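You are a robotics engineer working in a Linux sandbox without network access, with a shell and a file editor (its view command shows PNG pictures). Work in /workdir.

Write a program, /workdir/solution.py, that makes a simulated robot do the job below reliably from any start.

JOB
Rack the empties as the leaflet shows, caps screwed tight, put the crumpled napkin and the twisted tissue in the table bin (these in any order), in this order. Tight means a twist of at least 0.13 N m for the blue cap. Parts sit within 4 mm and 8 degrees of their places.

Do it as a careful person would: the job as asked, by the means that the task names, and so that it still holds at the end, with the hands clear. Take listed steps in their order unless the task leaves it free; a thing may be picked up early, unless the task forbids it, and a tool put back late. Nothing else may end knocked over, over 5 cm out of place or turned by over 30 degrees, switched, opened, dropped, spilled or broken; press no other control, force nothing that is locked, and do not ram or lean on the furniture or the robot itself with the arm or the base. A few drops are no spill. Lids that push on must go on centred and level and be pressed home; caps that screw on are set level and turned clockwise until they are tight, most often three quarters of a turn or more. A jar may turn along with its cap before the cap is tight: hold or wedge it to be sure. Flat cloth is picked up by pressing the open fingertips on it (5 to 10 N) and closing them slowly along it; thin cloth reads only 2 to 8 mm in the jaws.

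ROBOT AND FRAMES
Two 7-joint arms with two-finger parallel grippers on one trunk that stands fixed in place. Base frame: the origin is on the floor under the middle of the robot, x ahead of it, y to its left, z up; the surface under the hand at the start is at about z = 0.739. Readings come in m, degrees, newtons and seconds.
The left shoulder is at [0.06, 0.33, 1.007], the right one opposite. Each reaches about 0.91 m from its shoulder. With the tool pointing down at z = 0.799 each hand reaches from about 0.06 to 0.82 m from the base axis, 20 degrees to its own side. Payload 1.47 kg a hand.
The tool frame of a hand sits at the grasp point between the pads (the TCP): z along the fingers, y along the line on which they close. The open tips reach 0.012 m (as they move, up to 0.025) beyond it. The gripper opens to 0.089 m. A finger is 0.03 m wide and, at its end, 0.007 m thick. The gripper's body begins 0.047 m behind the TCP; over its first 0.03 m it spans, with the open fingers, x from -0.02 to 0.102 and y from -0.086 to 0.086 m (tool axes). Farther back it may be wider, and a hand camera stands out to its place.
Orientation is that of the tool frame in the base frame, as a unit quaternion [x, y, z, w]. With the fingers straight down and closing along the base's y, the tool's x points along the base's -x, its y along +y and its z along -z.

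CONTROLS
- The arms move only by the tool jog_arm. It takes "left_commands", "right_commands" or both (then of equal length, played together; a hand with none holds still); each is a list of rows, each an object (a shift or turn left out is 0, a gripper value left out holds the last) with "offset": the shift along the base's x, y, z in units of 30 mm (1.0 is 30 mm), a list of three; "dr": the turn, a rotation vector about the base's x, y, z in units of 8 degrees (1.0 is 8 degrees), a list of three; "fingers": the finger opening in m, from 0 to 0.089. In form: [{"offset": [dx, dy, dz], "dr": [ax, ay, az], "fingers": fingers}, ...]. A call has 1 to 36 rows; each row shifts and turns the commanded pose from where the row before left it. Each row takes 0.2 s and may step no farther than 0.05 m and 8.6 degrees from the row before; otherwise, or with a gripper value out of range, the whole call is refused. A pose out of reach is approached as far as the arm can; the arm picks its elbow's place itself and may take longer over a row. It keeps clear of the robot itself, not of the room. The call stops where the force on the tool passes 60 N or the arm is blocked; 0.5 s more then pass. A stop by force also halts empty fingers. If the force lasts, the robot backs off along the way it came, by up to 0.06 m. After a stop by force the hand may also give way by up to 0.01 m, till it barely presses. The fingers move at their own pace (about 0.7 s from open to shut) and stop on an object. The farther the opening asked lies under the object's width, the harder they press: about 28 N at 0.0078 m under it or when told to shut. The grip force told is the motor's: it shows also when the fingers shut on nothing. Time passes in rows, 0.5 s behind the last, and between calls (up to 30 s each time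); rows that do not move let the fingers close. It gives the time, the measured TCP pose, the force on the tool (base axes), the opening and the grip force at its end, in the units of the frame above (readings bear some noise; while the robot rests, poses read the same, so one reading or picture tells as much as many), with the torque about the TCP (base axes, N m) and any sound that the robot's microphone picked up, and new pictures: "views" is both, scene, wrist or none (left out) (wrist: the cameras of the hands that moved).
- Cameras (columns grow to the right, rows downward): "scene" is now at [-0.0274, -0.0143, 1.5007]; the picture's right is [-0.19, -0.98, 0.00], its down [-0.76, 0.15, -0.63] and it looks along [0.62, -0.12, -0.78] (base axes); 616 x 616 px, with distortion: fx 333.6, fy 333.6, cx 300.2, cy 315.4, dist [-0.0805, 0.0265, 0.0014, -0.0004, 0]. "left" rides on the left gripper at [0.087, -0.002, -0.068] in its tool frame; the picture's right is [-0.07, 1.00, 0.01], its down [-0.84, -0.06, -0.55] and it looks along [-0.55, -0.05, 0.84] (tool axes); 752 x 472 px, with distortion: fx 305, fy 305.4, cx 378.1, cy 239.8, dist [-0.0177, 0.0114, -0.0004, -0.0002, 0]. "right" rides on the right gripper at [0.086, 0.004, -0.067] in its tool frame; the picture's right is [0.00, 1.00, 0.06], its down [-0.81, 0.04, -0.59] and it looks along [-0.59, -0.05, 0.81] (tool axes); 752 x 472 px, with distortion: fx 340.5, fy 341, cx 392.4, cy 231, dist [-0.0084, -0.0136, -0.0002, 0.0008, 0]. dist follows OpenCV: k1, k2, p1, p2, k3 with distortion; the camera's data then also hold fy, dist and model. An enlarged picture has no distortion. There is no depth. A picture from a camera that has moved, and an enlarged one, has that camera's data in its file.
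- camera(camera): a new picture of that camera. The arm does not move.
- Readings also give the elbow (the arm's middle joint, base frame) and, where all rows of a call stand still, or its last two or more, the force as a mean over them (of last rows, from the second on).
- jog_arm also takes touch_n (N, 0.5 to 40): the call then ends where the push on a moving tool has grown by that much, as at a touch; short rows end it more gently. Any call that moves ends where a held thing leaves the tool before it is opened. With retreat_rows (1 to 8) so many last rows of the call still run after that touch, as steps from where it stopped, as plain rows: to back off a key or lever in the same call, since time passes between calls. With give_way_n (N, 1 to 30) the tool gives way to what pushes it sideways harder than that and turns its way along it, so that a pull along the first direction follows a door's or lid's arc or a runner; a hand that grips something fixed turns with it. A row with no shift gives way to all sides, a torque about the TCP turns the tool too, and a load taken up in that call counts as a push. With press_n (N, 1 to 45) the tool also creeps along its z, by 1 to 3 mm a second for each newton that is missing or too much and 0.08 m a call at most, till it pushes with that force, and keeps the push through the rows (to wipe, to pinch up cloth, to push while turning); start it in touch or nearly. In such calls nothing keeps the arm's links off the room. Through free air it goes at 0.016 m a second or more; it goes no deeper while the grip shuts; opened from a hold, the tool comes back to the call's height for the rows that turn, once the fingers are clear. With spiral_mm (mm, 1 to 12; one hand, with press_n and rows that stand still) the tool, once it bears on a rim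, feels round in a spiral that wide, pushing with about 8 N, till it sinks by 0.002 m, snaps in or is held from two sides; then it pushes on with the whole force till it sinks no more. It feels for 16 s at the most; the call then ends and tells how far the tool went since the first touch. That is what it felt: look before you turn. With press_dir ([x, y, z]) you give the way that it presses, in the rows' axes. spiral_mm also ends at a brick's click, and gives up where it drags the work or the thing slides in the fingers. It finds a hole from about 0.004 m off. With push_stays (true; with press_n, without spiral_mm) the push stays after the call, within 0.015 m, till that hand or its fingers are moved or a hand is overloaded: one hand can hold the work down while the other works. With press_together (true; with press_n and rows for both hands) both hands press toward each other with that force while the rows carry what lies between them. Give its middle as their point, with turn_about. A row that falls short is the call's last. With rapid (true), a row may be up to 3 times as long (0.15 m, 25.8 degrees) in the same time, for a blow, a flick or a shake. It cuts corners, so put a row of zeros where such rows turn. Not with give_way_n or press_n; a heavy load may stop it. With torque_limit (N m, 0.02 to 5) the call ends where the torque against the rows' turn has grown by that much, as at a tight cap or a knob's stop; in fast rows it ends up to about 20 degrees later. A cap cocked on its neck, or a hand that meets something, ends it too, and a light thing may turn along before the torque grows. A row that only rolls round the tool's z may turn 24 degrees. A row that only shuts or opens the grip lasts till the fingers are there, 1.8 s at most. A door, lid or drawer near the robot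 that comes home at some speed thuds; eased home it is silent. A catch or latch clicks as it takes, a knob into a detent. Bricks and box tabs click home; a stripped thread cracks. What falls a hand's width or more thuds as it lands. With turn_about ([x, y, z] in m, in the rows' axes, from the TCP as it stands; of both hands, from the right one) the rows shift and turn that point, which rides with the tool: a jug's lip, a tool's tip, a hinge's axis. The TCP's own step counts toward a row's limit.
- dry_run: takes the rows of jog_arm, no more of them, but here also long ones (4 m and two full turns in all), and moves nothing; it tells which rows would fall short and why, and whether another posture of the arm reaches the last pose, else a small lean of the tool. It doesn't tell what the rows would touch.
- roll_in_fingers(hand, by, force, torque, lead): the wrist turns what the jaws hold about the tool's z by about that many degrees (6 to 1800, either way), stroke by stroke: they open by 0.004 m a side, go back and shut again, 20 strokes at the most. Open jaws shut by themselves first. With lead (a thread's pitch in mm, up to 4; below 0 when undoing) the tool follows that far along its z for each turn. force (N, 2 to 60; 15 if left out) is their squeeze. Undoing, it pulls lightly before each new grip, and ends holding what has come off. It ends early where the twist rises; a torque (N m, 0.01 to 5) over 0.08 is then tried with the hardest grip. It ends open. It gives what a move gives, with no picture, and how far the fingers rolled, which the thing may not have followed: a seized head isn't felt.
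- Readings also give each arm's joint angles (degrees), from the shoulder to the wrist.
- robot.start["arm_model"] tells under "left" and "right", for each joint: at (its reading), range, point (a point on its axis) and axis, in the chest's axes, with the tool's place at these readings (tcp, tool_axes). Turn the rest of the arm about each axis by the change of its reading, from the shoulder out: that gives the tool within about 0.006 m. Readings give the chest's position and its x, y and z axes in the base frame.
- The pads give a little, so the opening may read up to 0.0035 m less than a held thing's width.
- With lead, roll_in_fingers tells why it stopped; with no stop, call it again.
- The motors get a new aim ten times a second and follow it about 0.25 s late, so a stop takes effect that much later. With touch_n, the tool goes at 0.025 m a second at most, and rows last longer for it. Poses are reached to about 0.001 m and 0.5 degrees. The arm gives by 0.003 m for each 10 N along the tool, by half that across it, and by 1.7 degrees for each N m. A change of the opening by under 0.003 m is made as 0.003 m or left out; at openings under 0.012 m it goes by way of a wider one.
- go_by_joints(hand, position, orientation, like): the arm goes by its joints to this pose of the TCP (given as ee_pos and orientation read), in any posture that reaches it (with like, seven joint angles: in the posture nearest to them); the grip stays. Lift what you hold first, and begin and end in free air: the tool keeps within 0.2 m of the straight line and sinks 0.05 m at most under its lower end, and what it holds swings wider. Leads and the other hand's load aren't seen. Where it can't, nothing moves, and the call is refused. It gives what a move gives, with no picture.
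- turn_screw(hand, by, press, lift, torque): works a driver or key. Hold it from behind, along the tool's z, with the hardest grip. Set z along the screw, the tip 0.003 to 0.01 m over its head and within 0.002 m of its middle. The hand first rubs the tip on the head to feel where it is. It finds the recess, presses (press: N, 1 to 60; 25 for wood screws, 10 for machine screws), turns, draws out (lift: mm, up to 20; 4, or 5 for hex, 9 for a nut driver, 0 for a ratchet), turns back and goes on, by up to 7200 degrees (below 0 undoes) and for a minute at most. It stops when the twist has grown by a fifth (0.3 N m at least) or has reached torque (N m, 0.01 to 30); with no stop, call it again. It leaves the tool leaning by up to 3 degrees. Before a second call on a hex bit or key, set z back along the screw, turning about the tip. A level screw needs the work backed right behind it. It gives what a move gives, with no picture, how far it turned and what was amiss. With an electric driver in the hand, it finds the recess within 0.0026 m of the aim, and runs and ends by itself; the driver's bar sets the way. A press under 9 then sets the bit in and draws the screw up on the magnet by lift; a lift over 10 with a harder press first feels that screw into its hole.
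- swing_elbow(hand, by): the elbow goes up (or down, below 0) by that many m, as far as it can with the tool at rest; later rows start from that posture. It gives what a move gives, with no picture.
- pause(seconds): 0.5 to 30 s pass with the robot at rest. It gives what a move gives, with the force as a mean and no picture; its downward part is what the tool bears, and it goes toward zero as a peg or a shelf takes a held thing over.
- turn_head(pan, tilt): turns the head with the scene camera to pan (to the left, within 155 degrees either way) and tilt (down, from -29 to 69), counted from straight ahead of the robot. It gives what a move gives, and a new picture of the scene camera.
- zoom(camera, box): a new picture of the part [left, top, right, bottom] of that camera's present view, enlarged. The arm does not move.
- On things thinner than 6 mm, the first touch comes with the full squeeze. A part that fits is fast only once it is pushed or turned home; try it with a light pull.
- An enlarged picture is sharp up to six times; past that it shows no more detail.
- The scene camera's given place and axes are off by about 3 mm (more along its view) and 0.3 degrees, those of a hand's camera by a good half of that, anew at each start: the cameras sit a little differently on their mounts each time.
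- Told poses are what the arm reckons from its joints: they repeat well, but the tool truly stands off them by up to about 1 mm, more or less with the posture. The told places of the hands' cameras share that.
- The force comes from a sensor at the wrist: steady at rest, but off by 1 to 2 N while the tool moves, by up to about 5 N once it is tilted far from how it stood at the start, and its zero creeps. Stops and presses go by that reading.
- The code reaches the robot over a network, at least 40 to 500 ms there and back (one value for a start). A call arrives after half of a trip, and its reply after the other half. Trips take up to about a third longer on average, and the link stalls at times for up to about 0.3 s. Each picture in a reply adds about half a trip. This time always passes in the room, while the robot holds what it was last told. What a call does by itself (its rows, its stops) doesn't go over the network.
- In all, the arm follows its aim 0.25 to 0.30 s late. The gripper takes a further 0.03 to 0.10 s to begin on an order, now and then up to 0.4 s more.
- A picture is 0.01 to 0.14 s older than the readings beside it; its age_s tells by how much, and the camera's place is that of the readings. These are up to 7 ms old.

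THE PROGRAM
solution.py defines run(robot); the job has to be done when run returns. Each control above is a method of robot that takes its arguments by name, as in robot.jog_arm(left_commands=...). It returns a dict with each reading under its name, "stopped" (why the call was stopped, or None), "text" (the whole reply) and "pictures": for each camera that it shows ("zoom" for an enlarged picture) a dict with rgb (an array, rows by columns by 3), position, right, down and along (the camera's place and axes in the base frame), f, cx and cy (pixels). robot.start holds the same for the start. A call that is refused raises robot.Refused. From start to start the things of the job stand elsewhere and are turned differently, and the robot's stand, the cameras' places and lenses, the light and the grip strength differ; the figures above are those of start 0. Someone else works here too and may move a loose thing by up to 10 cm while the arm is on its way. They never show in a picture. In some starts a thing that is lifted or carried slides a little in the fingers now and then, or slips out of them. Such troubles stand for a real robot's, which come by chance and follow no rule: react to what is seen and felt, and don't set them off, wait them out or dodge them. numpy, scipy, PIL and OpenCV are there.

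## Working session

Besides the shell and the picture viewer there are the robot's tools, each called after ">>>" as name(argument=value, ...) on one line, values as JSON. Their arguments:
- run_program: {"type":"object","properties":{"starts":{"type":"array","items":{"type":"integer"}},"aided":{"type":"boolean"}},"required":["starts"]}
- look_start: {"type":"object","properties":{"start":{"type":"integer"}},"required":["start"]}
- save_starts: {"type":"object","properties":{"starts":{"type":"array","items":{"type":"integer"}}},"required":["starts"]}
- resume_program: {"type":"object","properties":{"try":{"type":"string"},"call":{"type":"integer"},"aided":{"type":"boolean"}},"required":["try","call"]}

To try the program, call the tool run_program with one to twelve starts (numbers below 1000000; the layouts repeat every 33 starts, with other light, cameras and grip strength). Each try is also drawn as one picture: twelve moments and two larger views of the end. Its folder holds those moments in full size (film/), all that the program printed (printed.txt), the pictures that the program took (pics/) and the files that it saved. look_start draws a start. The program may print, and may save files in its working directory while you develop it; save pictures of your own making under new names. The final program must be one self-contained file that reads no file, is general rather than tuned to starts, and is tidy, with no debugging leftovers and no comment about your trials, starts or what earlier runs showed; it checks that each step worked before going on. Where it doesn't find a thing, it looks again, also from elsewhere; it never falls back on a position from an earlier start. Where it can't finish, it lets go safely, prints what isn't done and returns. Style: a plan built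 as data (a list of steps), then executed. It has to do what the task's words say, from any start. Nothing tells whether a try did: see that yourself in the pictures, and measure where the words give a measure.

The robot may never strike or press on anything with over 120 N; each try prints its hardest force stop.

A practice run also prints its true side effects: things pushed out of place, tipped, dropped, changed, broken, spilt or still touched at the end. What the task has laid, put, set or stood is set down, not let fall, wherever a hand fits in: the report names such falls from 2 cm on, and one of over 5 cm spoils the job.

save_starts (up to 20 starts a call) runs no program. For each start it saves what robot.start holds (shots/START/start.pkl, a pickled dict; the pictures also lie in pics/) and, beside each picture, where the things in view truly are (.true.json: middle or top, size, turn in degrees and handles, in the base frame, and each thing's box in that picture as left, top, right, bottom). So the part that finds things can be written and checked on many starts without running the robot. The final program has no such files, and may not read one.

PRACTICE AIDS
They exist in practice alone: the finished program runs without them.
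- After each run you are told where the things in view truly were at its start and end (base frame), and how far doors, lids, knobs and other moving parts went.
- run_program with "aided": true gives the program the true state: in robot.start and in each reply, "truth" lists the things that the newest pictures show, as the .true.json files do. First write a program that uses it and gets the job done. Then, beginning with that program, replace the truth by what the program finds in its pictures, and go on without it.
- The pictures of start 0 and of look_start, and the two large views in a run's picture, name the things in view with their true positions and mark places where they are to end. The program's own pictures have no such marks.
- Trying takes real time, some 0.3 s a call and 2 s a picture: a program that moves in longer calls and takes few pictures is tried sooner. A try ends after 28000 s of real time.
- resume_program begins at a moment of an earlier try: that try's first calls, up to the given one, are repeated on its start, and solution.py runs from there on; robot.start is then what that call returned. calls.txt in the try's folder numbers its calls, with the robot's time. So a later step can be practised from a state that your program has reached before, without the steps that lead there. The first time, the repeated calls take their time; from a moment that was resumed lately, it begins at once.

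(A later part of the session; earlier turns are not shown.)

>>> run_program(starts=[34,52,66,68,71,73], aided=true)

```text
start 34: the program ran to its end; ended at 934 s after 569 calls; force stops 0; side effects: clr can broken; picture: runs/063_start34/film.png
truly, at the start (base frame, m): drained bottle middle [0.591, -0.487, 0.813], turned -122.0 degrees; drained bottle middle [0.442, -0.469, 0.755], turned 143.0 degrees; drained can middle [0.819, 0.201, 0.795], turned -18.0 degrees; used tumbler middle [0.594, -0.376, 0.773], turned 46.0 degrees; used tumbler middle [0.465, -0.612, 0.773], turned -8.0 degrees; paper cup middle [0.421, 0.142, 0.765], turned 53.0 degrees; blue cap middle [0.449, -0.325, 0.737], turned 175.0 degrees; blue cap middle [0.52, 0.083, 0.737], turned 163.0 degrees; crumpled napkin middle [0.506, 0.261, 0.744]; twisted tissue middle [0.51, 0.137, 0.742]; table bin middle [0.64, 0.123, 0.795], turned -85.0 degrees; clearing caddy middle [0.606, -0.155, 0.749], turned -121.0 degrees
truly, at the end (base frame, m): drained bottle middle [0.69, -0.102, 0.819], turned -134.0 degrees; drained bottle middle [0.644, -0.177, 0.819], turned 174.0 degrees; drained can middle [0.601, -0.251, 0.801], turned -78.0 degrees; used tumbler middle [0.575, -0.136, 0.779], turned 166.0 degrees; used tumbler middle [0.62, -0.061, 0.779], turned 32.0 degrees; paper cup middle [0.531, -0.21, 0.771], turned 12.0 degrees; blue cap middle [0.69, -0.102, 0.898], turned -3.0 degrees; blue cap middle [0.644, -0.177, 0.898], turned 50.0 degrees; crumpled napkin middle [0.611, 0.103, 0.748]; table bin top [0.64, 0.123, 0.736], turned -85.0 degrees; twisted tissue middle [0.641, 0.112, 0.751]

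start 52: the program ran to its end; ended at 1145 s after 636 calls; force stops 0; side effects: clr bottle broken; picture: runs/063_start52/film.png
truly, at the start (base frame, m): drained bottle middle [0.79, 0.042, 0.819], turned 53.0 degrees; drained bottle middle [0.574, -0.327, 0.761], turned 139.0 degrees; drained can middle [0.45, -0.084, 0.801], turned -43.0 degrees; used tumbler middle [0.428, 0.258, 0.779], turned -126.0 degrees; used tumbler middle [0.793, -0.239, 0.779], turned 69.0 degrees; paper cup middle [0.469, 0.476, 0.771], turned -154.0 degrees; blue cap middle [0.605, -0.23, 0.744], turned -93.0 degrees; blue cap middle [0.47, 0.132, 0.744], turned 48.0 degrees; crumpled napkin middle [0.472, 0.392, 0.75]; table bin top [0.649, 0.296, 0.743], turned 115.0 degrees; twisted tissue middle [0.506, 0.272, 0.748]; clearing caddy middle [0.611, -0.013, 0.756], turned -101.0 degrees; table bin middle [0.649, 0.296, 0.805], turned 115.0 degrees
truly, at the end (base frame, m): drained bottle middle [0.674, 0.066, 0.825], turned 20.0 degrees; drained bottle middle [0.653, -0.019, 0.825], turned 112.0 degrees; drained can middle [0.636, -0.105, 0.807], turned -43.0 degrees; used tumbler middle [0.593, 0.078, 0.785], turned -85.0 degrees; used tumbler middle [0.575, -0.005, 0.785], turned 99.0 degrees; paper cup middle [0.56, -0.091, 0.777], turned 126.0 degrees; blue cap middle [0.653, -0.019, 0.903], turned -34.0 degrees; blue cap middle [0.674, 0.066, 0.903], turned 83.0 degrees; crumpled napkin middle [0.623, 0.27, 0.758]; table bin top [0.649, 0.296, 0.743], turned 115.0 degrees; twisted tissue middle [0.655, 0.285, 0.758]
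Not done: look it over

start 66: the program ran to its end; ended at 870 s after 543 calls; force stops 0; side effects: none; picture: runs/063_start66/film.png
truly, at the start (base frame, m): drained bottle middle [0.659, -0.593, 0.826], turned -93.0 degrees; drained bottle middle [0.528, -0.457, 0.765], turned 178.0 degrees; drained can middle [0.439, -0.288, 0.807], turned -79.0 degrees; used tumbler middle [0.643, 0.282, 0.784], turned 72.0 degrees; used tumbler middle [0.659, -0.391, 0.784], turned 79.0 degrees; paper cup middle [0.818, 0.302, 0.776], turned 97.0 degrees; blue cap middle [0.513, -0.587, 0.747], turned 82.0 degrees; blue cap middle [0.474, -0.07, 0.747], turned -14.0 degrees; crumpled napkin middle [0.488, 0.242, 0.753]; twisted tissue middle [0.511, 0.12, 0.751]; table bin middle [0.687, 0.074, 0.803], turned 106.0 degrees; clearing caddy middle [0.649, -0.161, 0.759], turned -89.0 degrees
truly, at the end (base frame, m): drained bottle middle [0.693, -0.068, 0.832], turned -88.0 degrees; drained bottle middle [0.695, -0.158, 0.832], turned -118.0 degrees; drained can middle [0.696, -0.25, 0.813], turned -49.0 degrees; used tumbler middle [0.612, -0.161, 0.79], turned -129.0 degrees; used tumbler middle [0.61, -0.07, 0.79], turned 90.0 degrees; paper cup middle [0.612, -0.253, 0.782], turned 49.0 degrees; blue cap middle [0.693, -0.068, 0.914], turned 77.0 degrees; blue cap middle [0.695, -0.158, 0.914], turned -15.0 degrees; crumpled napkin middle [0.679, 0.088, 0.759]; table bin top [0.687, 0.074, 0.745], turned 106.0 degrees; twisted tissue middle [0.678, 0.049, 0.756]

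start 68: the program ran to its end; ended at 709 s after 493 calls; force stops 0; side effects: clr bottle broken; picture: runs/063_start68/film.png
truly, at the start (base frame, m): drained bottle middle [0.52, -0.308, 0.829], turned -56.0 degrees; drained bottle middle [0.473, -0.455, 0.769], turned 157.0 degrees; drained can middle [0.812, -0.236, 0.81], turned 22.0 degrees; used tumbler middle [0.672, 0.379, 0.787], turned -138.0 degrees; used tumbler middle [0.342, 0.046, 0.787], turned 121.0 degrees; paper cup middle [0.729, -0.249, 0.779], turned -51.0 degrees; blue cap middle [0.424, -0.015, 0.751], turned -180.0 degrees; blue cap middle [0.391, -0.26, 0.751], turned -133.0 degrees; crumpled napkin middle [0.376, 0.287, 0.757]; twisted tissue middle [0.414, 0.168, 0.755]; clearing caddy middle [0.599, -0.078, 0.763], turned -111.0 degrees; table bin middle [0.576, 0.194, 0.809], turned 17.0 degrees
truly, at the end (base frame, m): drained bottle middle [0.674, -0.009, 0.835], turned -26.0 degrees; drained bottle middle [0.472, -0.457, 0.769], turned 160.0 degrees; drained can middle [0.812, -0.236, 0.81], turned 22.0 degrees; used tumbler middle [0.672, 0.379, 0.787], turned -138.0 degrees; used tumbler middle [0.342, 0.046, 0.787], turned 121.0 degrees; paper cup middle [0.729, -0.249, 0.779], turned -51.0 degrees; blue cap middle [0.424, -0.015, 0.751], turned -180.0 degrees; blue cap middle [0.391, -0.26, 0.751], turned -133.0 degrees; crumpled napkin middle [0.376, 0.287, 0.757]; table bin top [0.576, 0.194, 0.749], turned 17.0 degrees; twisted tissue middle [0.414, 0.168, 0.755]
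Not done: rack bottle (back middle); screw on cap

start 71: the program ran to its end; ended at 767 s after 464 calls; force stops 0; side effects: none; picture: runs/063_start71/film.png
truly, at the start (base frame, m): drained bottle middle [0.751, -0.479, 0.826], turned 50.0 degrees; drained bottle middle [0.439, -0.302, 0.762], turned 163.0 degrees; drained can middle [0.58, -0.347, 0.806], turned -99.0 degrees; used tumbler middle [0.727, 0.261, 0.782], turned 64.0 degrees; used tumbler middle [0.605, -0.426, 0.782], turned 1.0 degrees; paper cup middle [0.61, 0.082, 0.774], turned 154.0 degrees; blue cap middle [0.569, 0.032, 0.744], turned 122.0 degrees; blue cap middle [0.513, -0.017, 0.744], turned 87.0 degrees; crumpled napkin middle [0.629, 0.271, 0.749]; twisted tissue middle [0.621, 0.147, 0.747]; clearing caddy middle [0.703, -0.159, 0.757], turned -56.0 degrees; table bin middle [0.834, 0.138, 0.806], turned -3.0 degrees
truly, at the end (base frame, m): drained bottle middle [0.69, -0.053, 0.832], turned 35.0 degrees; drained bottle middle [0.742, -0.132, 0.832], turned -56.0 degrees; drained can middle [0.795, -0.211, 0.812], turned -109.0 degrees; used tumbler middle [0.617, -0.103, 0.788], turned 63.0 degrees; used tumbler middle [0.671, -0.181, 0.788], turned 1.0 degrees; paper cup middle [0.724, -0.26, 0.78], turned 93.0 degrees; blue cap middle [0.69, -0.053, 0.918], turned -57.0 degrees; blue cap middle [0.742, -0.132, 0.918], turned -99.0 degrees; crumpled napkin middle [0.823, 0.135, 0.761]; twisted tissue middle [0.849, 0.118, 0.755]

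start 73: the program ran to its end; ended at 798 s after 452 calls; force stops 0; side effects: none; picture: runs/063_start73/film.png
truly, at the start (base frame, m): drained bottle middle [0.532, -0.427, 0.828], turned 57.0 degrees; drained bottle middle [0.414, -0.373, 0.771], turned 164.0 degrees; drained can middle [0.422, -0.185, 0.81], turned -49.0 degrees; used tumbler middle [0.484, 0.215, 0.788], turned 67.0 degrees; used tumbler middle [0.557, -0.548, 0.788], turned -165.0 degrees; paper cup middle [0.385, 0.025, 0.781], turned 34.0 degrees; blue cap middle [0.502, 0.069, 0.754], turned 64.0 degrees; blue cap middle [0.348, -0.313, 0.754], turned -101.0 degrees; crumpled napkin middle [0.526, 0.278, 0.76]; twisted tissue middle [0.526, 0.154, 0.758]; table bin middle [0.694, 0.09, 0.815], turned 28.0 degrees; clearing caddy middle [0.606, -0.19, 0.766], turned -57.0 degrees
truly, at the end (base frame, m): drained bottle middle [0.598, -0.095, 0.833], turned 41.0 degrees; drained bottle middle [0.643, -0.166, 0.833], turned 10.0 degrees; drained can middle [0.687, -0.238, 0.816], turned -79.0 degrees; used tumbler middle [0.53, -0.139, 0.794], turned -22.0 degrees; used tumbler middle [0.577, -0.209, 0.794], turned -155.0 degrees; paper cup middle [0.623, -0.281, 0.787], turned -26.0 degrees; blue cap middle [0.598, -0.095, 0.911], turned 23.0 degrees; blue cap middle [0.643, -0.166, 0.911], turned 96.0 degrees; crumpled napkin middle [0.708, 0.122, 0.769]; twisted tissue middle [0.694, 0.085, 0.766]
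```

```bash
cd /workdir; dev/sum 063 | head -120; wc -l src/*.py
```

```text
063_start34 d12.9 |botr0 g6.3 d8.6 |botr-55 d19.6 L[111]e3f5 d11.3 |botr0 g7.0 d9.4 |capr0 m-0.01 d15.8 t108! t15! |capr16 m-0.09 d22.5 d16.4 t111! t13! |canl32 <heard: crack> 
   [288] >> rack can (back right): the fingers missed the can
    |canl32 
   [339] >> rack can (back right): the fingers missed the can
    |canl32 d8.2 |glar0 d10.3 |glar0 d10.9 |cupl8 g2.2 d10.2 |papl16 g11.6 |papl-10 g10.1 real 918 cpu 76 clock 931.8 MB 446
063_start52 d14.0 |botl24 <heard: crack> g0.6 g1.2 d8.3 q[99]bottle.47 |botr57 d10.7 |botr0 g3.6 d10.4 |capl0 m-0.05 d14.0 t102! t12! |capr0 m-0.10 d14.9 t34! t5! |canr0 d10.0 |glal0 d10.4 |glar16 d11.3 |cupl0 g7.2 d11.2 |papl8 g13.7 |papl-10 g10.6 
   [423] >> look it over: a bottle is not in its place
    
   [443] >> look it over: a bottle is not in its place
    
   [492] >> look it over: a bottle is not in its place
    
   [512] >> look it over: a bottle is not in its place
    
   [561] >> look it over: a bottle is not in its place
    
   [581] >> look it over: a bottle is not in its place
    
   [632] >> look it over: a bottle is not in its place
    
   [636] >> Not done: look it over
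    real 1093 cpu 88 clock 1145.1 MB 452
063_start66 d10.0 |botr8 g7.6 d9.2 |botr-65 
   [106] >> rack bottle (back middle): the bottle is not where it was
    |botr-65 d12.0 |botr-10 g7.6 d10.1 q[171]bottle.55 |capr8 m-0.11 d15.3 t81! t12! |capr0 m-0.07 d15.2 t52! t13! |canr0 d10.4 |glar8 q[287]glass.17 
   [287] >> rack glass (front left): the glass is not where it was
    |glal-10 
   [319] >> rack glass (front left): stopped in row 2 (left hand): the held thing left the tool; the commanded po
    |glar24 d10.1 |glal65 d10.7 |glar8 d10.4 |cupl24 g13.7 L[468]e4f1 L[477]e4f1 |papl0 g9.9 q[501]bin.55 q[508]bin.53 |papl0 g10.2 q[521]bin.54 real 884 cpu 106 clock 869.6 MB 498
063_start68 d13.9 |botr8 g2.6 L[83]e3f8 d7.1 |botr-55 <heard: crack> d15.6 
   [116] >> rack bottle (back middle): the fingers missed the bottle
    |botr-65 
   [162] >> rack bottle (back middle): the fingers missed the bottle
    |botr57 
   [239] >> rack bottle (back middle): the fingers missed the bottle
    |botr-55 
   [284] >> rack bottle (back middle): the fingers missed the bottle
    |botr57 
   [360] >> rack bottle (back middle): the fingers missed the bottle
    |botr57 
   [404] >> rack bottle (back middle): the fingers missed the bottle
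    |botr-65 
   [482] >> rack bottle (back middle): the fingers missed the bottle
    
   [493] >> Not done: rack bottle (back middle); screw on cap (back left); screw on cap (back middle); rack can (
    real 605 cpu 76 clock 709.0 MB 459
063_start71 d12.2 |botr8 g4.9 d9.5 |botl-65 L[114]e4f2 d11.0 |botr16 g5.8 d9.9 |capr16 m-0.14 d14.8 t19! t11! |capr16 m-0.09 d16.4 t29! t18! |canr16 d10.1 |glal16 d10.9 |glar8 d10.3 |cupr8 g1.4 d10.2 |papl0 g9.1 |papl0 g13.5 q[448]bin.53 real 799 cpu 70 clock 765.7 MB 403
063_start73 d15.3 |botr0 g5.1 d9.6 |botl-55 d18.6 d9.3 |botr0 g5.1 d10.1 |capr0 q[169]cap.13 
   [169] >> screw on cap (back left): the cap is not where it was
    |capr0 m-0.09 d14.9 t87! t15! |capr16 m-0.08 d14.9 t113! t11! |canr0 d8.5 |glal-10 d9.2 |glar0 d9.5 q[367]glass.55 |cupr0 g3.1 d10.2 |papl0 g9.9 |papl0 g13.0 real 831 cpu 89 clock 796.4 MB 540
    75 src/00_head.py
    31 src/05_steps.py
   332 src/10_world.py
    95 src/15_hand.py
   192 src/20_view.py
   208 src/25_find.py
    83 src/27_stock.py
   415 src/30_plan.py
   160 src/40_arms.py
   551 src/50_job.py
  2142 total
```

```bash
cd /workdir; cat src/00_head.py src/05_steps.py src/10_world.py src/15_hand.py
```

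```text
"""Clear the table: rack the empties as the leaflet shows, cap the bottles, bin the waste paper.

A hand's pose is written (x, y, z, yaw, tilt): the fingers always close along a level line, yaw is
the bearing of the hand's camera side and a positive tilt raises that side. Lengths are in metres,
angles in degrees.
"""
from collections import Counter
from contextlib import suppress
from dataclasses import dataclass, field, replace
from functools import lru_cache, partial
from itertools import product

import cv2
import numpy as np
from scipy import ndimage
from scipy.optimize import least_squares
from scipy.sparse.csgraph import dijkstra
from scipy.spatial.transform import Rotation

UP = np.array([0.0, 0.0, 1.0])
SIDES = ("left", "right")
ROUGH_LEVEL = 0.739     # of the table, as the task tells it; the true level is seen and felt
ALL_ROUND = np.arange(-180.0, 180.0, 10.0)


class Setback(Exception):
    """A step went wrong in a way that a fresh look and another attempt may mend."""


def unit(v):
    return v / np.maximum(np.linalg.norm(v, axis=-1, keepdims=True), 1e-12)


def dot(a, b):
    return np.sum(a * b, axis=-1)


def bearing(angle):
    """The level unit vector at this angle from the base's x."""
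    a = np.radians(angle)
    return np.stack([np.cos(a), np.sin(a), np.zeros_like(a)], axis=-1)


def angle_of(v):
    return np.degrees(np.arctan2(v[..., 1], v[..., 0]))


def wrap(angle):
    return (angle + 180.0) % 360.0 - 180.0


def gap(a, b):
    """The level distance between two points."""
    return float(np.hypot(a[0] - b[0], a[1] - b[1]))


def tool_axes(yaw, tilt):
    """The tool's x, y and z as the columns of a matrix."""
    yaw, tilt = np.broadcast_arrays(np.asarray(yaw, float), np.asarray(tilt, float))
    out, t = bearing(yaw), np.radians(tilt)[..., None]
    return np.stack([out * np.cos(t) + UP * np.sin(t), bearing(yaw - 90.0),
                     out * np.sin(t) - UP * np.cos(t)], axis=-1)


def raised(pose, rise):
    return pose + [0, 0, rise, 0, 0]


def between(a, b, step, turn):
    """Poses from just after a up to b, at most a step and a turn apart."""
    d = np.asarray(b) - a
    n = int(np.ceil(max(np.linalg.norm(d[:3]) / step, np.hypot(d[3], d[4]) / turn, 1.0)))
    return a + d * (np.arange(1, n + 1) / n)[:, None]


# ---------------------------------------------------------------------------------------------
# The plan
# ---------------------------------------------------------------------------------------------

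@dataclass(frozen=True, eq=False)
class Step:
    action: str         # the method of Job that carries it out
    thing: str = None
    hole: str = None    # of the caddy, as seen by one who reads the leaflet

    def __str__(self):
        return " ".join(filter(None, (self.action.replace("_", " "), self.thing, self.hole and f"({self.hole})")))


PLAN = [
    Step("get_bearings"),
    Step("free_the_hemmed_in"),
    Step("rack", "bottle", "back left"),
    Step("rack", "bottle", "back middle"),
    Step("screw_on", "cap", "back left"),
    Step("screw_on", "cap", "back middle"),
    Step("rack", "can", "back right"),
    Step("rack", "glass", "front left"),
    Step("rack", "glass", "front middle"),
    Step("rack", "cup", "front right"),
    Step("throw_away", "paper"),
    Step("throw_away", "paper"),
    Step("look_it_over"),
]


# ---------------------------------------------------------------------------------------------
# The things of the job
# ---------------------------------------------------------------------------------------------

# How the inner or upper side of an edge differs from the other one, in brightness and in blueness.
ANY, BRIGHTER, BLUER, LESS_BLUE = (0, 0), (1, 0), (0, 1), (0, -1)
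# The part of a ring that shows. A rim shows whole from its own end, an end-on ring only from near the axis.
FRONT, BACK, WHOLE, RIM, END_ON = range(5)


@dataclass(frozen=True)
class Kind:
    """A round thing at scale 1: its shape, its looks and how it is held."""
    name: str
    profile: tuple          # (height, radius) from the foot up
    rings: tuple = ()       # edges round it: (height, radius, part, contrast)
    sides: tuple = ()       # stretches of its silhouette: (from height, to height, contrast)
    patches: tuple = ()     # level discs of one colour: (height, radius, colour)
    rest: tuple = ()        # when it lies: how high its middle is, and how far its top dips
    bite: float = 0.0       # how far below the top the fingertips reach
    squeeze: tuple = ()     # how far under its width the fingers close on it as it stands, and as it lies
    frail: tuple = (False, False)   # whether closing jaws may crush it where it is held as it stands, and as it lies
    likely: float = 0.2     # how well it has to match the pictures to count as seen on the table
    distinct: float = 0.48  # how much of its outline has to show to tell it from its empty place in the caddy


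KINDS = {kind.name: kind for kind in (
    Kind("bottle", rest=(.0256, 2.0), bite=0.014, squeeze=(.004, .0045), frail=(False, True), distinct=0.3,
         profile=((0, .020), (.003, .0255), (.007, .028), (.120, .028), (.130, .026), (.142, .0205), (.152, .0140),
                  (.172, .0134)),
         rings=((.1555, .0152, FRONT, BLUER), (.1585, .0135, FRONT, LESS_BLUE),
                (.1585, .0152, BACK, BLUER), (.1555, .0130, BACK, LESS_BLUE),
                (.157, .0154, END_ON, ANY), (.157, .0128, END_ON, ANY), (.121, .028, END_ON, ANY),
                (.108, .028, FRONT, LESS_BLUE), (.064, .028, FRONT, BRIGHTER),
                (.008, .028, FRONT, BRIGHTER), (.001, .0215, FRONT, BRIGHTER)),
         sides=((.012, .055, ANY), (.076, .104, BLUER), (.118, .145, ANY)),
         patches=((.088, .023, "blue"), (.030, .015, "other"), (.135, .010, "other"))),
    Kind("can", rest=(.0263, 0.0), bite=0.028, squeeze=(.0017, .0017), frail=(True, True),
         profile=((0, .022), (.011, .0263), (.120, .0263), (.134, .0222)),
         rings=((.134, .0218, RIM, ANY), (.134, .0218, RIM, ANY), (.116, .0263, FRONT, BLUER),
                (.116, .0263, FRONT, BLUER), (.012, .0263, RIM, ANY)),
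         sides=((.014, .058, ANY), (.072, .118, ANY)),
         patches=((.065, .012, "yellow"), (.105, .008, "yellow"), (.134, .014, "other"))),
    Kind("glass", rest=(.0272, -2.3), bite=0.025, squeeze=(.005, .005), likely=0.33,
         profile=((0, .0255), (.088, .029)),
         rings=((.088, .0290, WHOLE, ANY), (.088, .0290, BACK, ANY), (.088, .0275, FRONT, ANY),
                (.010, .0235, WHOLE, ANY), (0, .0255, FRONT, ANY)),
         sides=((.008, .038, ANY), (.048, .078, ANY)),
         patches=((.050, .015, "other"), (.010, .015, "amber"), (.080, .018, "other"))),
    Kind("cup", rest=(.0255, -5.5), bite=0.022, squeeze=(.007, .011), likely=0.4, distinct=0.64,
         profile=((0, .022), (.069, .0272), (.072, .0295)),
         rings=((.0712, .0296, WHOLE, ANY), (.0712, .0296, BACK, ANY), (.0712, .0268, FRONT, ANY),
                (0, .022, FRONT, ANY)),
         sides=((.006, .030, ANY), (.039, .063, ANY)),
         patches=((.072, .024, "pale"),)),
    Kind("cap", rest=(.0163, 0.0), bite=0.012, squeeze=(.012, .012), likely=0.3, distinct=0.62,
         profile=((0, .0163), (.015, .0163)),
         rings=((.0147, .0160, BACK, ANY), (.0147, .0160, BACK, BLUER), (.015, .0148, FRONT, ANY),
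                (.0003, .0158, FRONT, ANY), (.0003, .0158, FRONT, BLUER)),
         sides=((.002, .013, BLUER),),
         patches=((.015, .012, "blue"),)),
    Kind("bin", likely=0.35,
         profile=((0, .0592), (.124, .0685), (.130, .070)),
         rings=((.128, .0712, BACK, BLUER), (.128, .0708, WHOLE, ANY), (.129, .0672, WHOLE, ANY),
                (0, .0592, FRONT, ANY)),
         sides=((.010, .055, ANY), (.070, .115, BLUER)),
         patches=((.130, .050, "dark"), (.065, .040, "dark"))),
    Kind("paper", profile=((0, .6), (.2, 1), (.8, 1), (1, .6))),
)}
NECK = replace(KINDS["bottle"], rings=KINDS["bottle"].rings[:7], sides=((.162, .170, ANY),))
CAP_SEATED = 0.0125     # how far a tight cap reaches down over the neck
PAPER_MIDDLE = 0.015    # the height of a paper's middle above the table
PAPER_PINCH = 0.012     # the opening that holds a paper


@dataclass(eq=False)
class Thing:
    kind: Kind
    foot: np.ndarray        # the middle of its underside
    axis: np.ndarray        # from the foot to the top
    scale: np.ndarray       # along the axis, and across it

    @property
    def profile(self):
        return (np.array(self.kind.profile) * self.scale).T

    @property
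    def height(self):
        return self.profile[0, -1]

    @property
    def middle(self):
        return self.at(self.height / 2)

    @property
    def upright(self):
        return self.axis[2] > 0.9

    @property
    def toppled(self):
        return not self.upright and self.kind.name != "paper"

    def set_down(self, spot, yaw=0.0):
        """The thing standing on a spot; a paper lies there, along this bearing."""
        if self.kind.name == "paper":
            return replace(self, foot=spot + PAPER_MIDDLE * UP - bearing(yaw) * self.height / 2, axis=bearing(yaw))
        return replace(self, foot=spot, axis=UP)

    def laid_down(self, spot, yaw):
        """The thing on its side with its middle over a spot and its top toward a bearing, or over many such."""
        rise, dip = self.kind.rest
        axis = unit(bearing(yaw) - np.tan(np.radians(dip)) * UP)
        return replace(self, foot=spot + rise * self.scale[1] * UP - axis * self.height / 2, axis=axis)

    def at(self, height):
        return self.foot + height * self.axis

    def radius(self, height):
        return np.interp(height, *self.profile)

    def skin(self, levels=9):
        """Points all over its surface."""
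        heights = np.union1d(np.linspace(0, self.height, levels), self.profile[0])[:, None, None]
        one = unit(np.cross(self.axis, [0.6, 0.0, 0.8]))
        turn = np.linspace(0, 2 * np.pi, 16, endpoint=False)[:, None]
        spokes = np.cos(turn) * one + np.sin(turn) * np.cross(self.axis, one)
        return (self.at(heights) + self.radius(heights) * spokes).reshape(-1, 3)

    def distance(self, points):
        """How far points lie outside it."""
        along = (points - self.foot) @ self.axis
        beside = np.linalg.norm(points - self.at(along[..., None]), axis=-1) - self.radius(along)
        if self.kind.name == "bin":
            beside = np.maximum(beside, np.minimum(-beside - 0.007, 1.0) * (along > 0.01))
        return outside(beside, np.maximum(-along, along - self.height))

    def outline(self, eye):
        """Points on the edges that an eye sees, the edges' directions and contrasts, and which of them face it.

        The foot and the axis may hold many poses at once.
        """
        foot, axis = self.foot[..., None, :], self.axis[..., None, :]
        if self.kind.name == "cap":     # its outline is the same from both ends
            away = dot(eye - foot, axis)[..., None] < self.height / 2
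            foot, axis = foot + away * self.height * axis, np.where(away, -axis, axis)
        rise = dot(eye - foot, axis)
        out = eye - foot - rise[..., None] * axis
        span, out = np.linalg.norm(out, axis=-1), unit(out)
        rings = np.repeat([(*ring, *contrast) for *ring, contrast in self.kind.rings], 24, axis=0)
        sides = np.repeat([(height, *contrast) for low, high, contrast in self.kind.sides
                           for height in np.linspace(low, high, 5)], 2, axis=0)
        height = np.concatenate([rings[:, 0], sides[:, 0]]) * self.scale[0]
        radius = np.concatenate([rings[:, 1] * self.scale[1], self.radius(height[len(rings):])])
        slope = (self.radius(height + 0.001) - self.radius(height - 0.001)) / 0.002
        index = np.arange(len(height))
        ring, hand = index < len(rings), (-1) ** index
        grazing = (radius + slope * (rise - height)) / np.maximum(span, 1e-6)
        turn = np.where(ring, (index + 0.38 * (index // 24)) * np.pi / 12, np.arccos(np.clip(grazing, -1, 1)) * hand)
        spoke = np.cos(turn)[..., None] * out + np.sin(turn)[..., None] * np.cross(axis, out)
        direction = np.where(ring[:, None], np.cross(axis, spoke), hand[:, None] * (axis + slope[:, None] * spoke))
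        front, beyond = np.cos(turn) >= grazing, (rise - height) * np.sign(height - self.height / 2)
        shows = front, ~front, True, front | (beyond > 0), span < 0.6 * beyond
        facing = np.where(ring, np.choose(np.resize(rings[:, 2], len(ring)).astype(int), shows), np.abs(grazing) < 0.9)
        return (foot + height[:, None] * axis + radius[:, None] * spoke, direction,
                np.vstack([rings[:, 3:], sides[:, 1:]]), facing)


def carried(load, place, axes):
    """A load, which is a thing given in the tool frame, in the base frame."""
    return replace(load, foot=place + load.foot @ axes.T, axis=load.axis @ axes.T)


def as_load(thing, place, axes):
    return replace(thing, foot=(thing.foot - place) @ axes, axis=thing.axis @ axes)


def outside(*beyond):
    """The distance from a body, given how far points lie beyond each pair of its faces."""
    beyond = np.array(np.broadcast_arrays(*beyond))
    return np.linalg.norm(np.maximum(beyond, 0), axis=0) + np.minimum(beyond.max(0), 0)


def border(corners, count):
    """Points along the sides of a polygon, and the sides' directions."""
    corners = np.asarray(corners, float)
    sides = np.roll(corners, -1, axis=0) - corners
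    points = corners[:, None] + np.linspace(0.06, 0.94, count)[:, None] * sides[:, None]
    return points.reshape(-1, 3), np.repeat(unit(sides), count, axis=0)


@dataclass(eq=False)
class Fixture:
    """Something that stands on the table and faces the robot. Its own axes run right, back and up."""
    place: np.ndarray
    yaw: float              # the bearing of its back
    scale: float = 1.0

    def point(self, local):
        """Base coordinates of its own; the place and the yaw may hold many poses at once."""
        right, back, up = np.moveaxis(np.asarray(local, float) * self.scale, -1, 0)[..., None]
        place, yaw = self.place, np.asarray(self.yaw)
        if yaw.ndim:
            place, yaw = place[:, None], yaw[:, None]
        return place + right * bearing(yaw - 90) + back * bearing(yaw) + up * UP

    def local(self, points):
        return [(points - self.place) @ axis for axis in (bearing(self.yaw - 90), bearing(self.yaw), UP)]

    def outline(self, eye):
        """Its edges, run so that the brighter side lies on their left."""
        points, directions = self.edges()
        start = self.point(points)
        return start, self.point(points + directions) - start, np.array([BRIGHTER]), True


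class Caddy(Fixture):
    HALF = np.array([0.135, 0.090])
    TOP, FLOOR = 0.040, 0.006
    HOLES = {"back left": (-.09, .045, .0293), "back middle": (0, .045, .0293), "back right": (.09, .045, .0278),
             "front left": (-.09, -.038, .0280), "front middle": (0, -.038, .0280), "front right": (.09, -.038, .0260)}

    def hole(self, name):
        """The middle of a hole's floor."""
        return self.point([*self.HOLES[name][:2], self.FLOOR])

    def face(self, margin=0.0):
        return [(*(self.HALF + margin) * corner, self.TOP) for corner in ((-1, -1), (1, -1), (1, 1), (-1, 1))]

    def edges(self):
        turn = np.arange(0.0, 360.0, 10.0)
        rims = [([u, v, self.TOP] + r * bearing(turn), bearing(turn - 90)) for u, v, r in self.HOLES.values()]
        return [np.vstack(part) for part in zip(border(self.face(), 16), *rims)]

    def patches(self):
        """Points that look pale, and points that do not."""
        webs = [(u, v, self.TOP) for u in (-.045, .045) for v in (-.04, 0, .04)]
        holes = np.array([(u, v + 0.012, self.TOP) for u, v, _ in self.HOLES.values()])
        return np.vstack([webs, border(self.face(-0.012), 3)[0]]), np.vstack([holes, border(self.face(0.015), 4)[0]])

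    def skin(self):
        top = np.array(self.face())
        return self.point(np.vstack([top, top * [1, 1, 0]]))

    def distance(self, points):
        right, back, up = self.local(points)
        half = self.HALF * self.scale
        return outside(np.abs(right) - half[0], np.abs(back) - half[1], up - self.TOP * self.scale)


class Leaflet(Fixture):
    """A board that leans back. Its place is the middle of its lower edge."""
    HALF, RIDGE, TOP, DEPTH = 0.210, 0.142, 0.268, 0.195

    def face(self, margin=0.0):
        half, low, high = self.HALF + margin, -margin / self.TOP, 1 + margin / self.TOP
        return [(u, self.RIDGE * k, self.TOP * k) for u, k in ((-half, low), (half, low), (half, high), (-half, high))]

    def edges(self):
        return border(self.face(), 24)

    def patches(self):
        return border(self.face(-0.02), 5)[0], border(self.face(0.02), 5)[0]

    def skin(self):
        return self.point([*self.face(), (-self.HALF, self.DEPTH, 0), (self.HALF, self.DEPTH, 0)])

    def distance(self, points):
        right, back, up = (v / self.scale for v in self.local(points))
        before = (up * self.RIDGE - back * self.TOP) / np.hypot(self.TOP, self.RIDGE)
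        return outside(np.abs(right) - self.HALF, np.max([before, up - self.TOP, back - self.DEPTH], axis=0)) * self.scale


@dataclass
class Table:
    WIDTH = 1.29
    centre: np.ndarray
    yaw: float
    half: np.ndarray

    def point(self, deep, wide):
        """The point of the top at these fractions (-1 to 1) away from the robot and to the left."""
        deep, wide = np.broadcast_arrays(np.asarray(deep, float), np.asarray(wide, float))
        return (self.centre + deep[..., None] * self.half[0] * bearing(self.yaw)
                + wide[..., None] * self.half[1] * bearing(self.yaw + 90))

    def grid(self, step):
        deep, wide = (np.arange(-1, 1, step / half) for half in self.half)
        return self.point(deep[:, None], wide[None, :])

    def distance(self, points):
        """How far points lie from the wall that stands at the table's right end."""
        return (points - self.centre) @ bearing(self.yaw + 90) + self.half[1]


@dataclass
class World:
    """What is known of the table and all that is on it."""
    table: Table
    caddy: Caddy = None
    leaflet: Leaflet = None
    bin: Thing = None
    loose: list = field(default_factory=list)
    done: list = field(default_factory=list)        # steps of the plan
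    setbacks: int = 0                               # in the present step

    @property
    def level(self):
        return self.table.centre[2]

    def racked(self, step):
        """The thing of a step as it sits when the step is done."""
        thing = Thing(KINDS[step.thing], self.caddy.hole(step.hole), UP, np.full(2, self.caddy.scale))
        if step.thing == "cap":
            thing.foot = thing.at((KINDS["bottle"].profile[-1][0] - CAP_SEATED) * self.caddy.scale)
        return thing

    def in_caddy(self):
        return [self.racked(step) for step in self.done if step.hole]

    def bodies(self):
        return [body for body in (self.caddy, self.leaflet, self.bin, *self.loose, *self.in_caddy()) if body]

    def after(self, thing, *moved):
        """The world as it would be with a loose thing taken away, or moved."""
        return replace(self, loose=[other for other in self.loose if other is not thing] + list(moved))

    def missing(self):
        """How many things of each name the open steps need that are not known to lie on the table."""
        needed = Counter(step.thing for step in PLAN if step.thing and step not in self.done)
        return needed - Counter(thing.kind.name for thing in self.loose)


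# ---------------------------------------------------------------------------------------------
# The shape and reach of the arms
# ---------------------------------------------------------------------------------------------

SHOULDER = {"left": np.array([0.06, 0.33, 1.007]), "right": np.array([0.06, -0.33, 1.007])}
WIDE_OPEN = 0.088
FINGER_LINK = 0.055


def splay(opening):
    """The angle, in radians, of the links that carry the fingers."""
    return np.arcsin((opening / 2 - 0.0088) / FINGER_LINK)


def fingertip(opening):
    """How far the fingertips reach beyond the TCP."""
    return FINGER_LINK * np.cos(splay(opening)) - 0.0293


def hand_parts(opening):
    """Convex parts of a hand in its tool frame, each a stack of sections (z, x from, x to, y from, y to)."""
    tip, pad, knee = fingertip(opening), opening / 2, splay(opening) + 0.47
    knee_y, knee_z = FINGER_LINK * np.sin(knee) + 0.036, FINGER_LINK * np.cos(knee) - 0.089
    finger = [
        [(tip, -.016, .016, pad, pad + .007), (tip - .015, -.016, .016, pad, pad + .014),
         (tip - .055, -.016, .016, pad, pad + .020)],
        [(tip - .042, -.010, .010, pad + .005, pad + .020), (knee_z, -.010, .010, pad, knee_y),
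         (-.095, -.010, .010, .020, .052)],
    ]
    body = [
        [(-.047, -.023, .023, -.030, .030), (-.075, -.026, .026, -.052, .052), (-.140, -.037, .037, -.052, .052)],
        [(-.062, .070, .113, -.020, .020), (-.110, .070, .113, -.020, .020), (-.140, .030, .050, -.020, .020)],
        [(-.092, -.058, -.030, -.020, .020), (-.126, -.058, -.030, -.020, .020)],
        [(-.140, -.042, .042, -.042, .042), (-.300, -.045, .045, -.045, .045)],
    ]
    mirrored = [[(z, x0, x1, -y1, -y0) for z, x0, x1, y0, y1 in part] for part in finger]
    return [np.array(part) for part in (finger[0], mirrored[0], finger[1], mirrored[1], *body)]


def corners_of(part):
    return np.array([(x, y, z) for z, x0, x1, y0, y1 in part for x in (x0, x1) for y in (y0, y1)])


def surface_of(part):
    """Points all over a part, the closer together the nearer it is to the fingertips."""
    step = 0.011 if part[0, 0] > -0.1 else 0.03

    def spread(a, b):
        return np.linspace(a, b, int(abs(b - a) / step) + 2)

    levels = np.unique(np.concatenate([spread(a, b) for a, b in zip(part[:, 0], part[1:, 0])]))
    points = []
    for z in levels:
        x0, x1, y0, y1 = (np.interp(-z, -part[:, 0], side) for side in part.T[1:])
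        points += [(x, y, z) for x in spread(x0, x1) for y in spread(y0, y1)
                   if z == levels[-1] or x in (x0, x1) or y in (y0, y1)]
    return np.array(points)


@lru_cache(maxsize=None)
def hand_points(millimetres):
    """Points on the two fingers, and on the rest of the hand, at this opening."""
    clouds = [surface_of(part) for part in hand_parts(millimetres / 1000)]
    return np.vstack(clouds[:2]), np.vstack(clouds[2:])


def to_base(poses, points):
    """Points of the tool frame in the base frame, for one pose or many."""
    return poses[..., None, :3] + points @ np.swapaxes(tool_axes(poses[..., 3], poses[..., 4]), -1, -2)


def posture(side, poses):
    """For the elbow-up arm at these poses: its slack in reaching them, the last joint's roll, elbow and wrist."""
    upper, lower = 0.2977, 0.3512
    axes = tool_axes(poses[..., 3], poses[..., 4])
    along, target = axes[..., 2], poses[..., :3] - SHOULDER[side]
    forearm = ahead = unit(target * [1, 1, 0])
    for _ in range(8):
        offset = unit(forearm - along * dot(forearm, along)[..., None])
        wrist = target - 0.247 * along - 0.076 * offset
        span = np.linalg.norm(wrist, axis=-1, keepdims=True)
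        reach, out = np.clip(span, 0.1, upper + lower - 1e-4), unit(wrist * [1, 1, 0])
        bend = np.arccos((lower ** 2 + reach ** 2 - upper ** 2) / (2 * lower * reach))
        slope = np.arccos(wrist[..., 2:] / span) + bend
        forearm = out * np.sin(slope + 0.2225) + UP * np.cos(slope + 0.2225)
    guess = poses[..., 3] - angle_of(target)
    roll = np.degrees(np.arctan2(dot(np.cross(axes[..., 0], offset), along), dot(offset, axes[..., 0])))
    roll = guess + wrap(roll - guess)
    slack = np.min([0.632 - span[..., 0], span[..., 0] - 0.27, dot(wrist, ahead) - 0.04,
                    (156 - np.abs(roll)) / 1000, (60 - np.abs(roll - guess)) / 1000,
                    (0.97 - dot(forearm, along)) / 2], axis=0)
    wrist = wrist + SHOULDER[side]
    return slack, roll, wrist - lower * (out * np.sin(slope) + UP * np.cos(slope)), wrist
```

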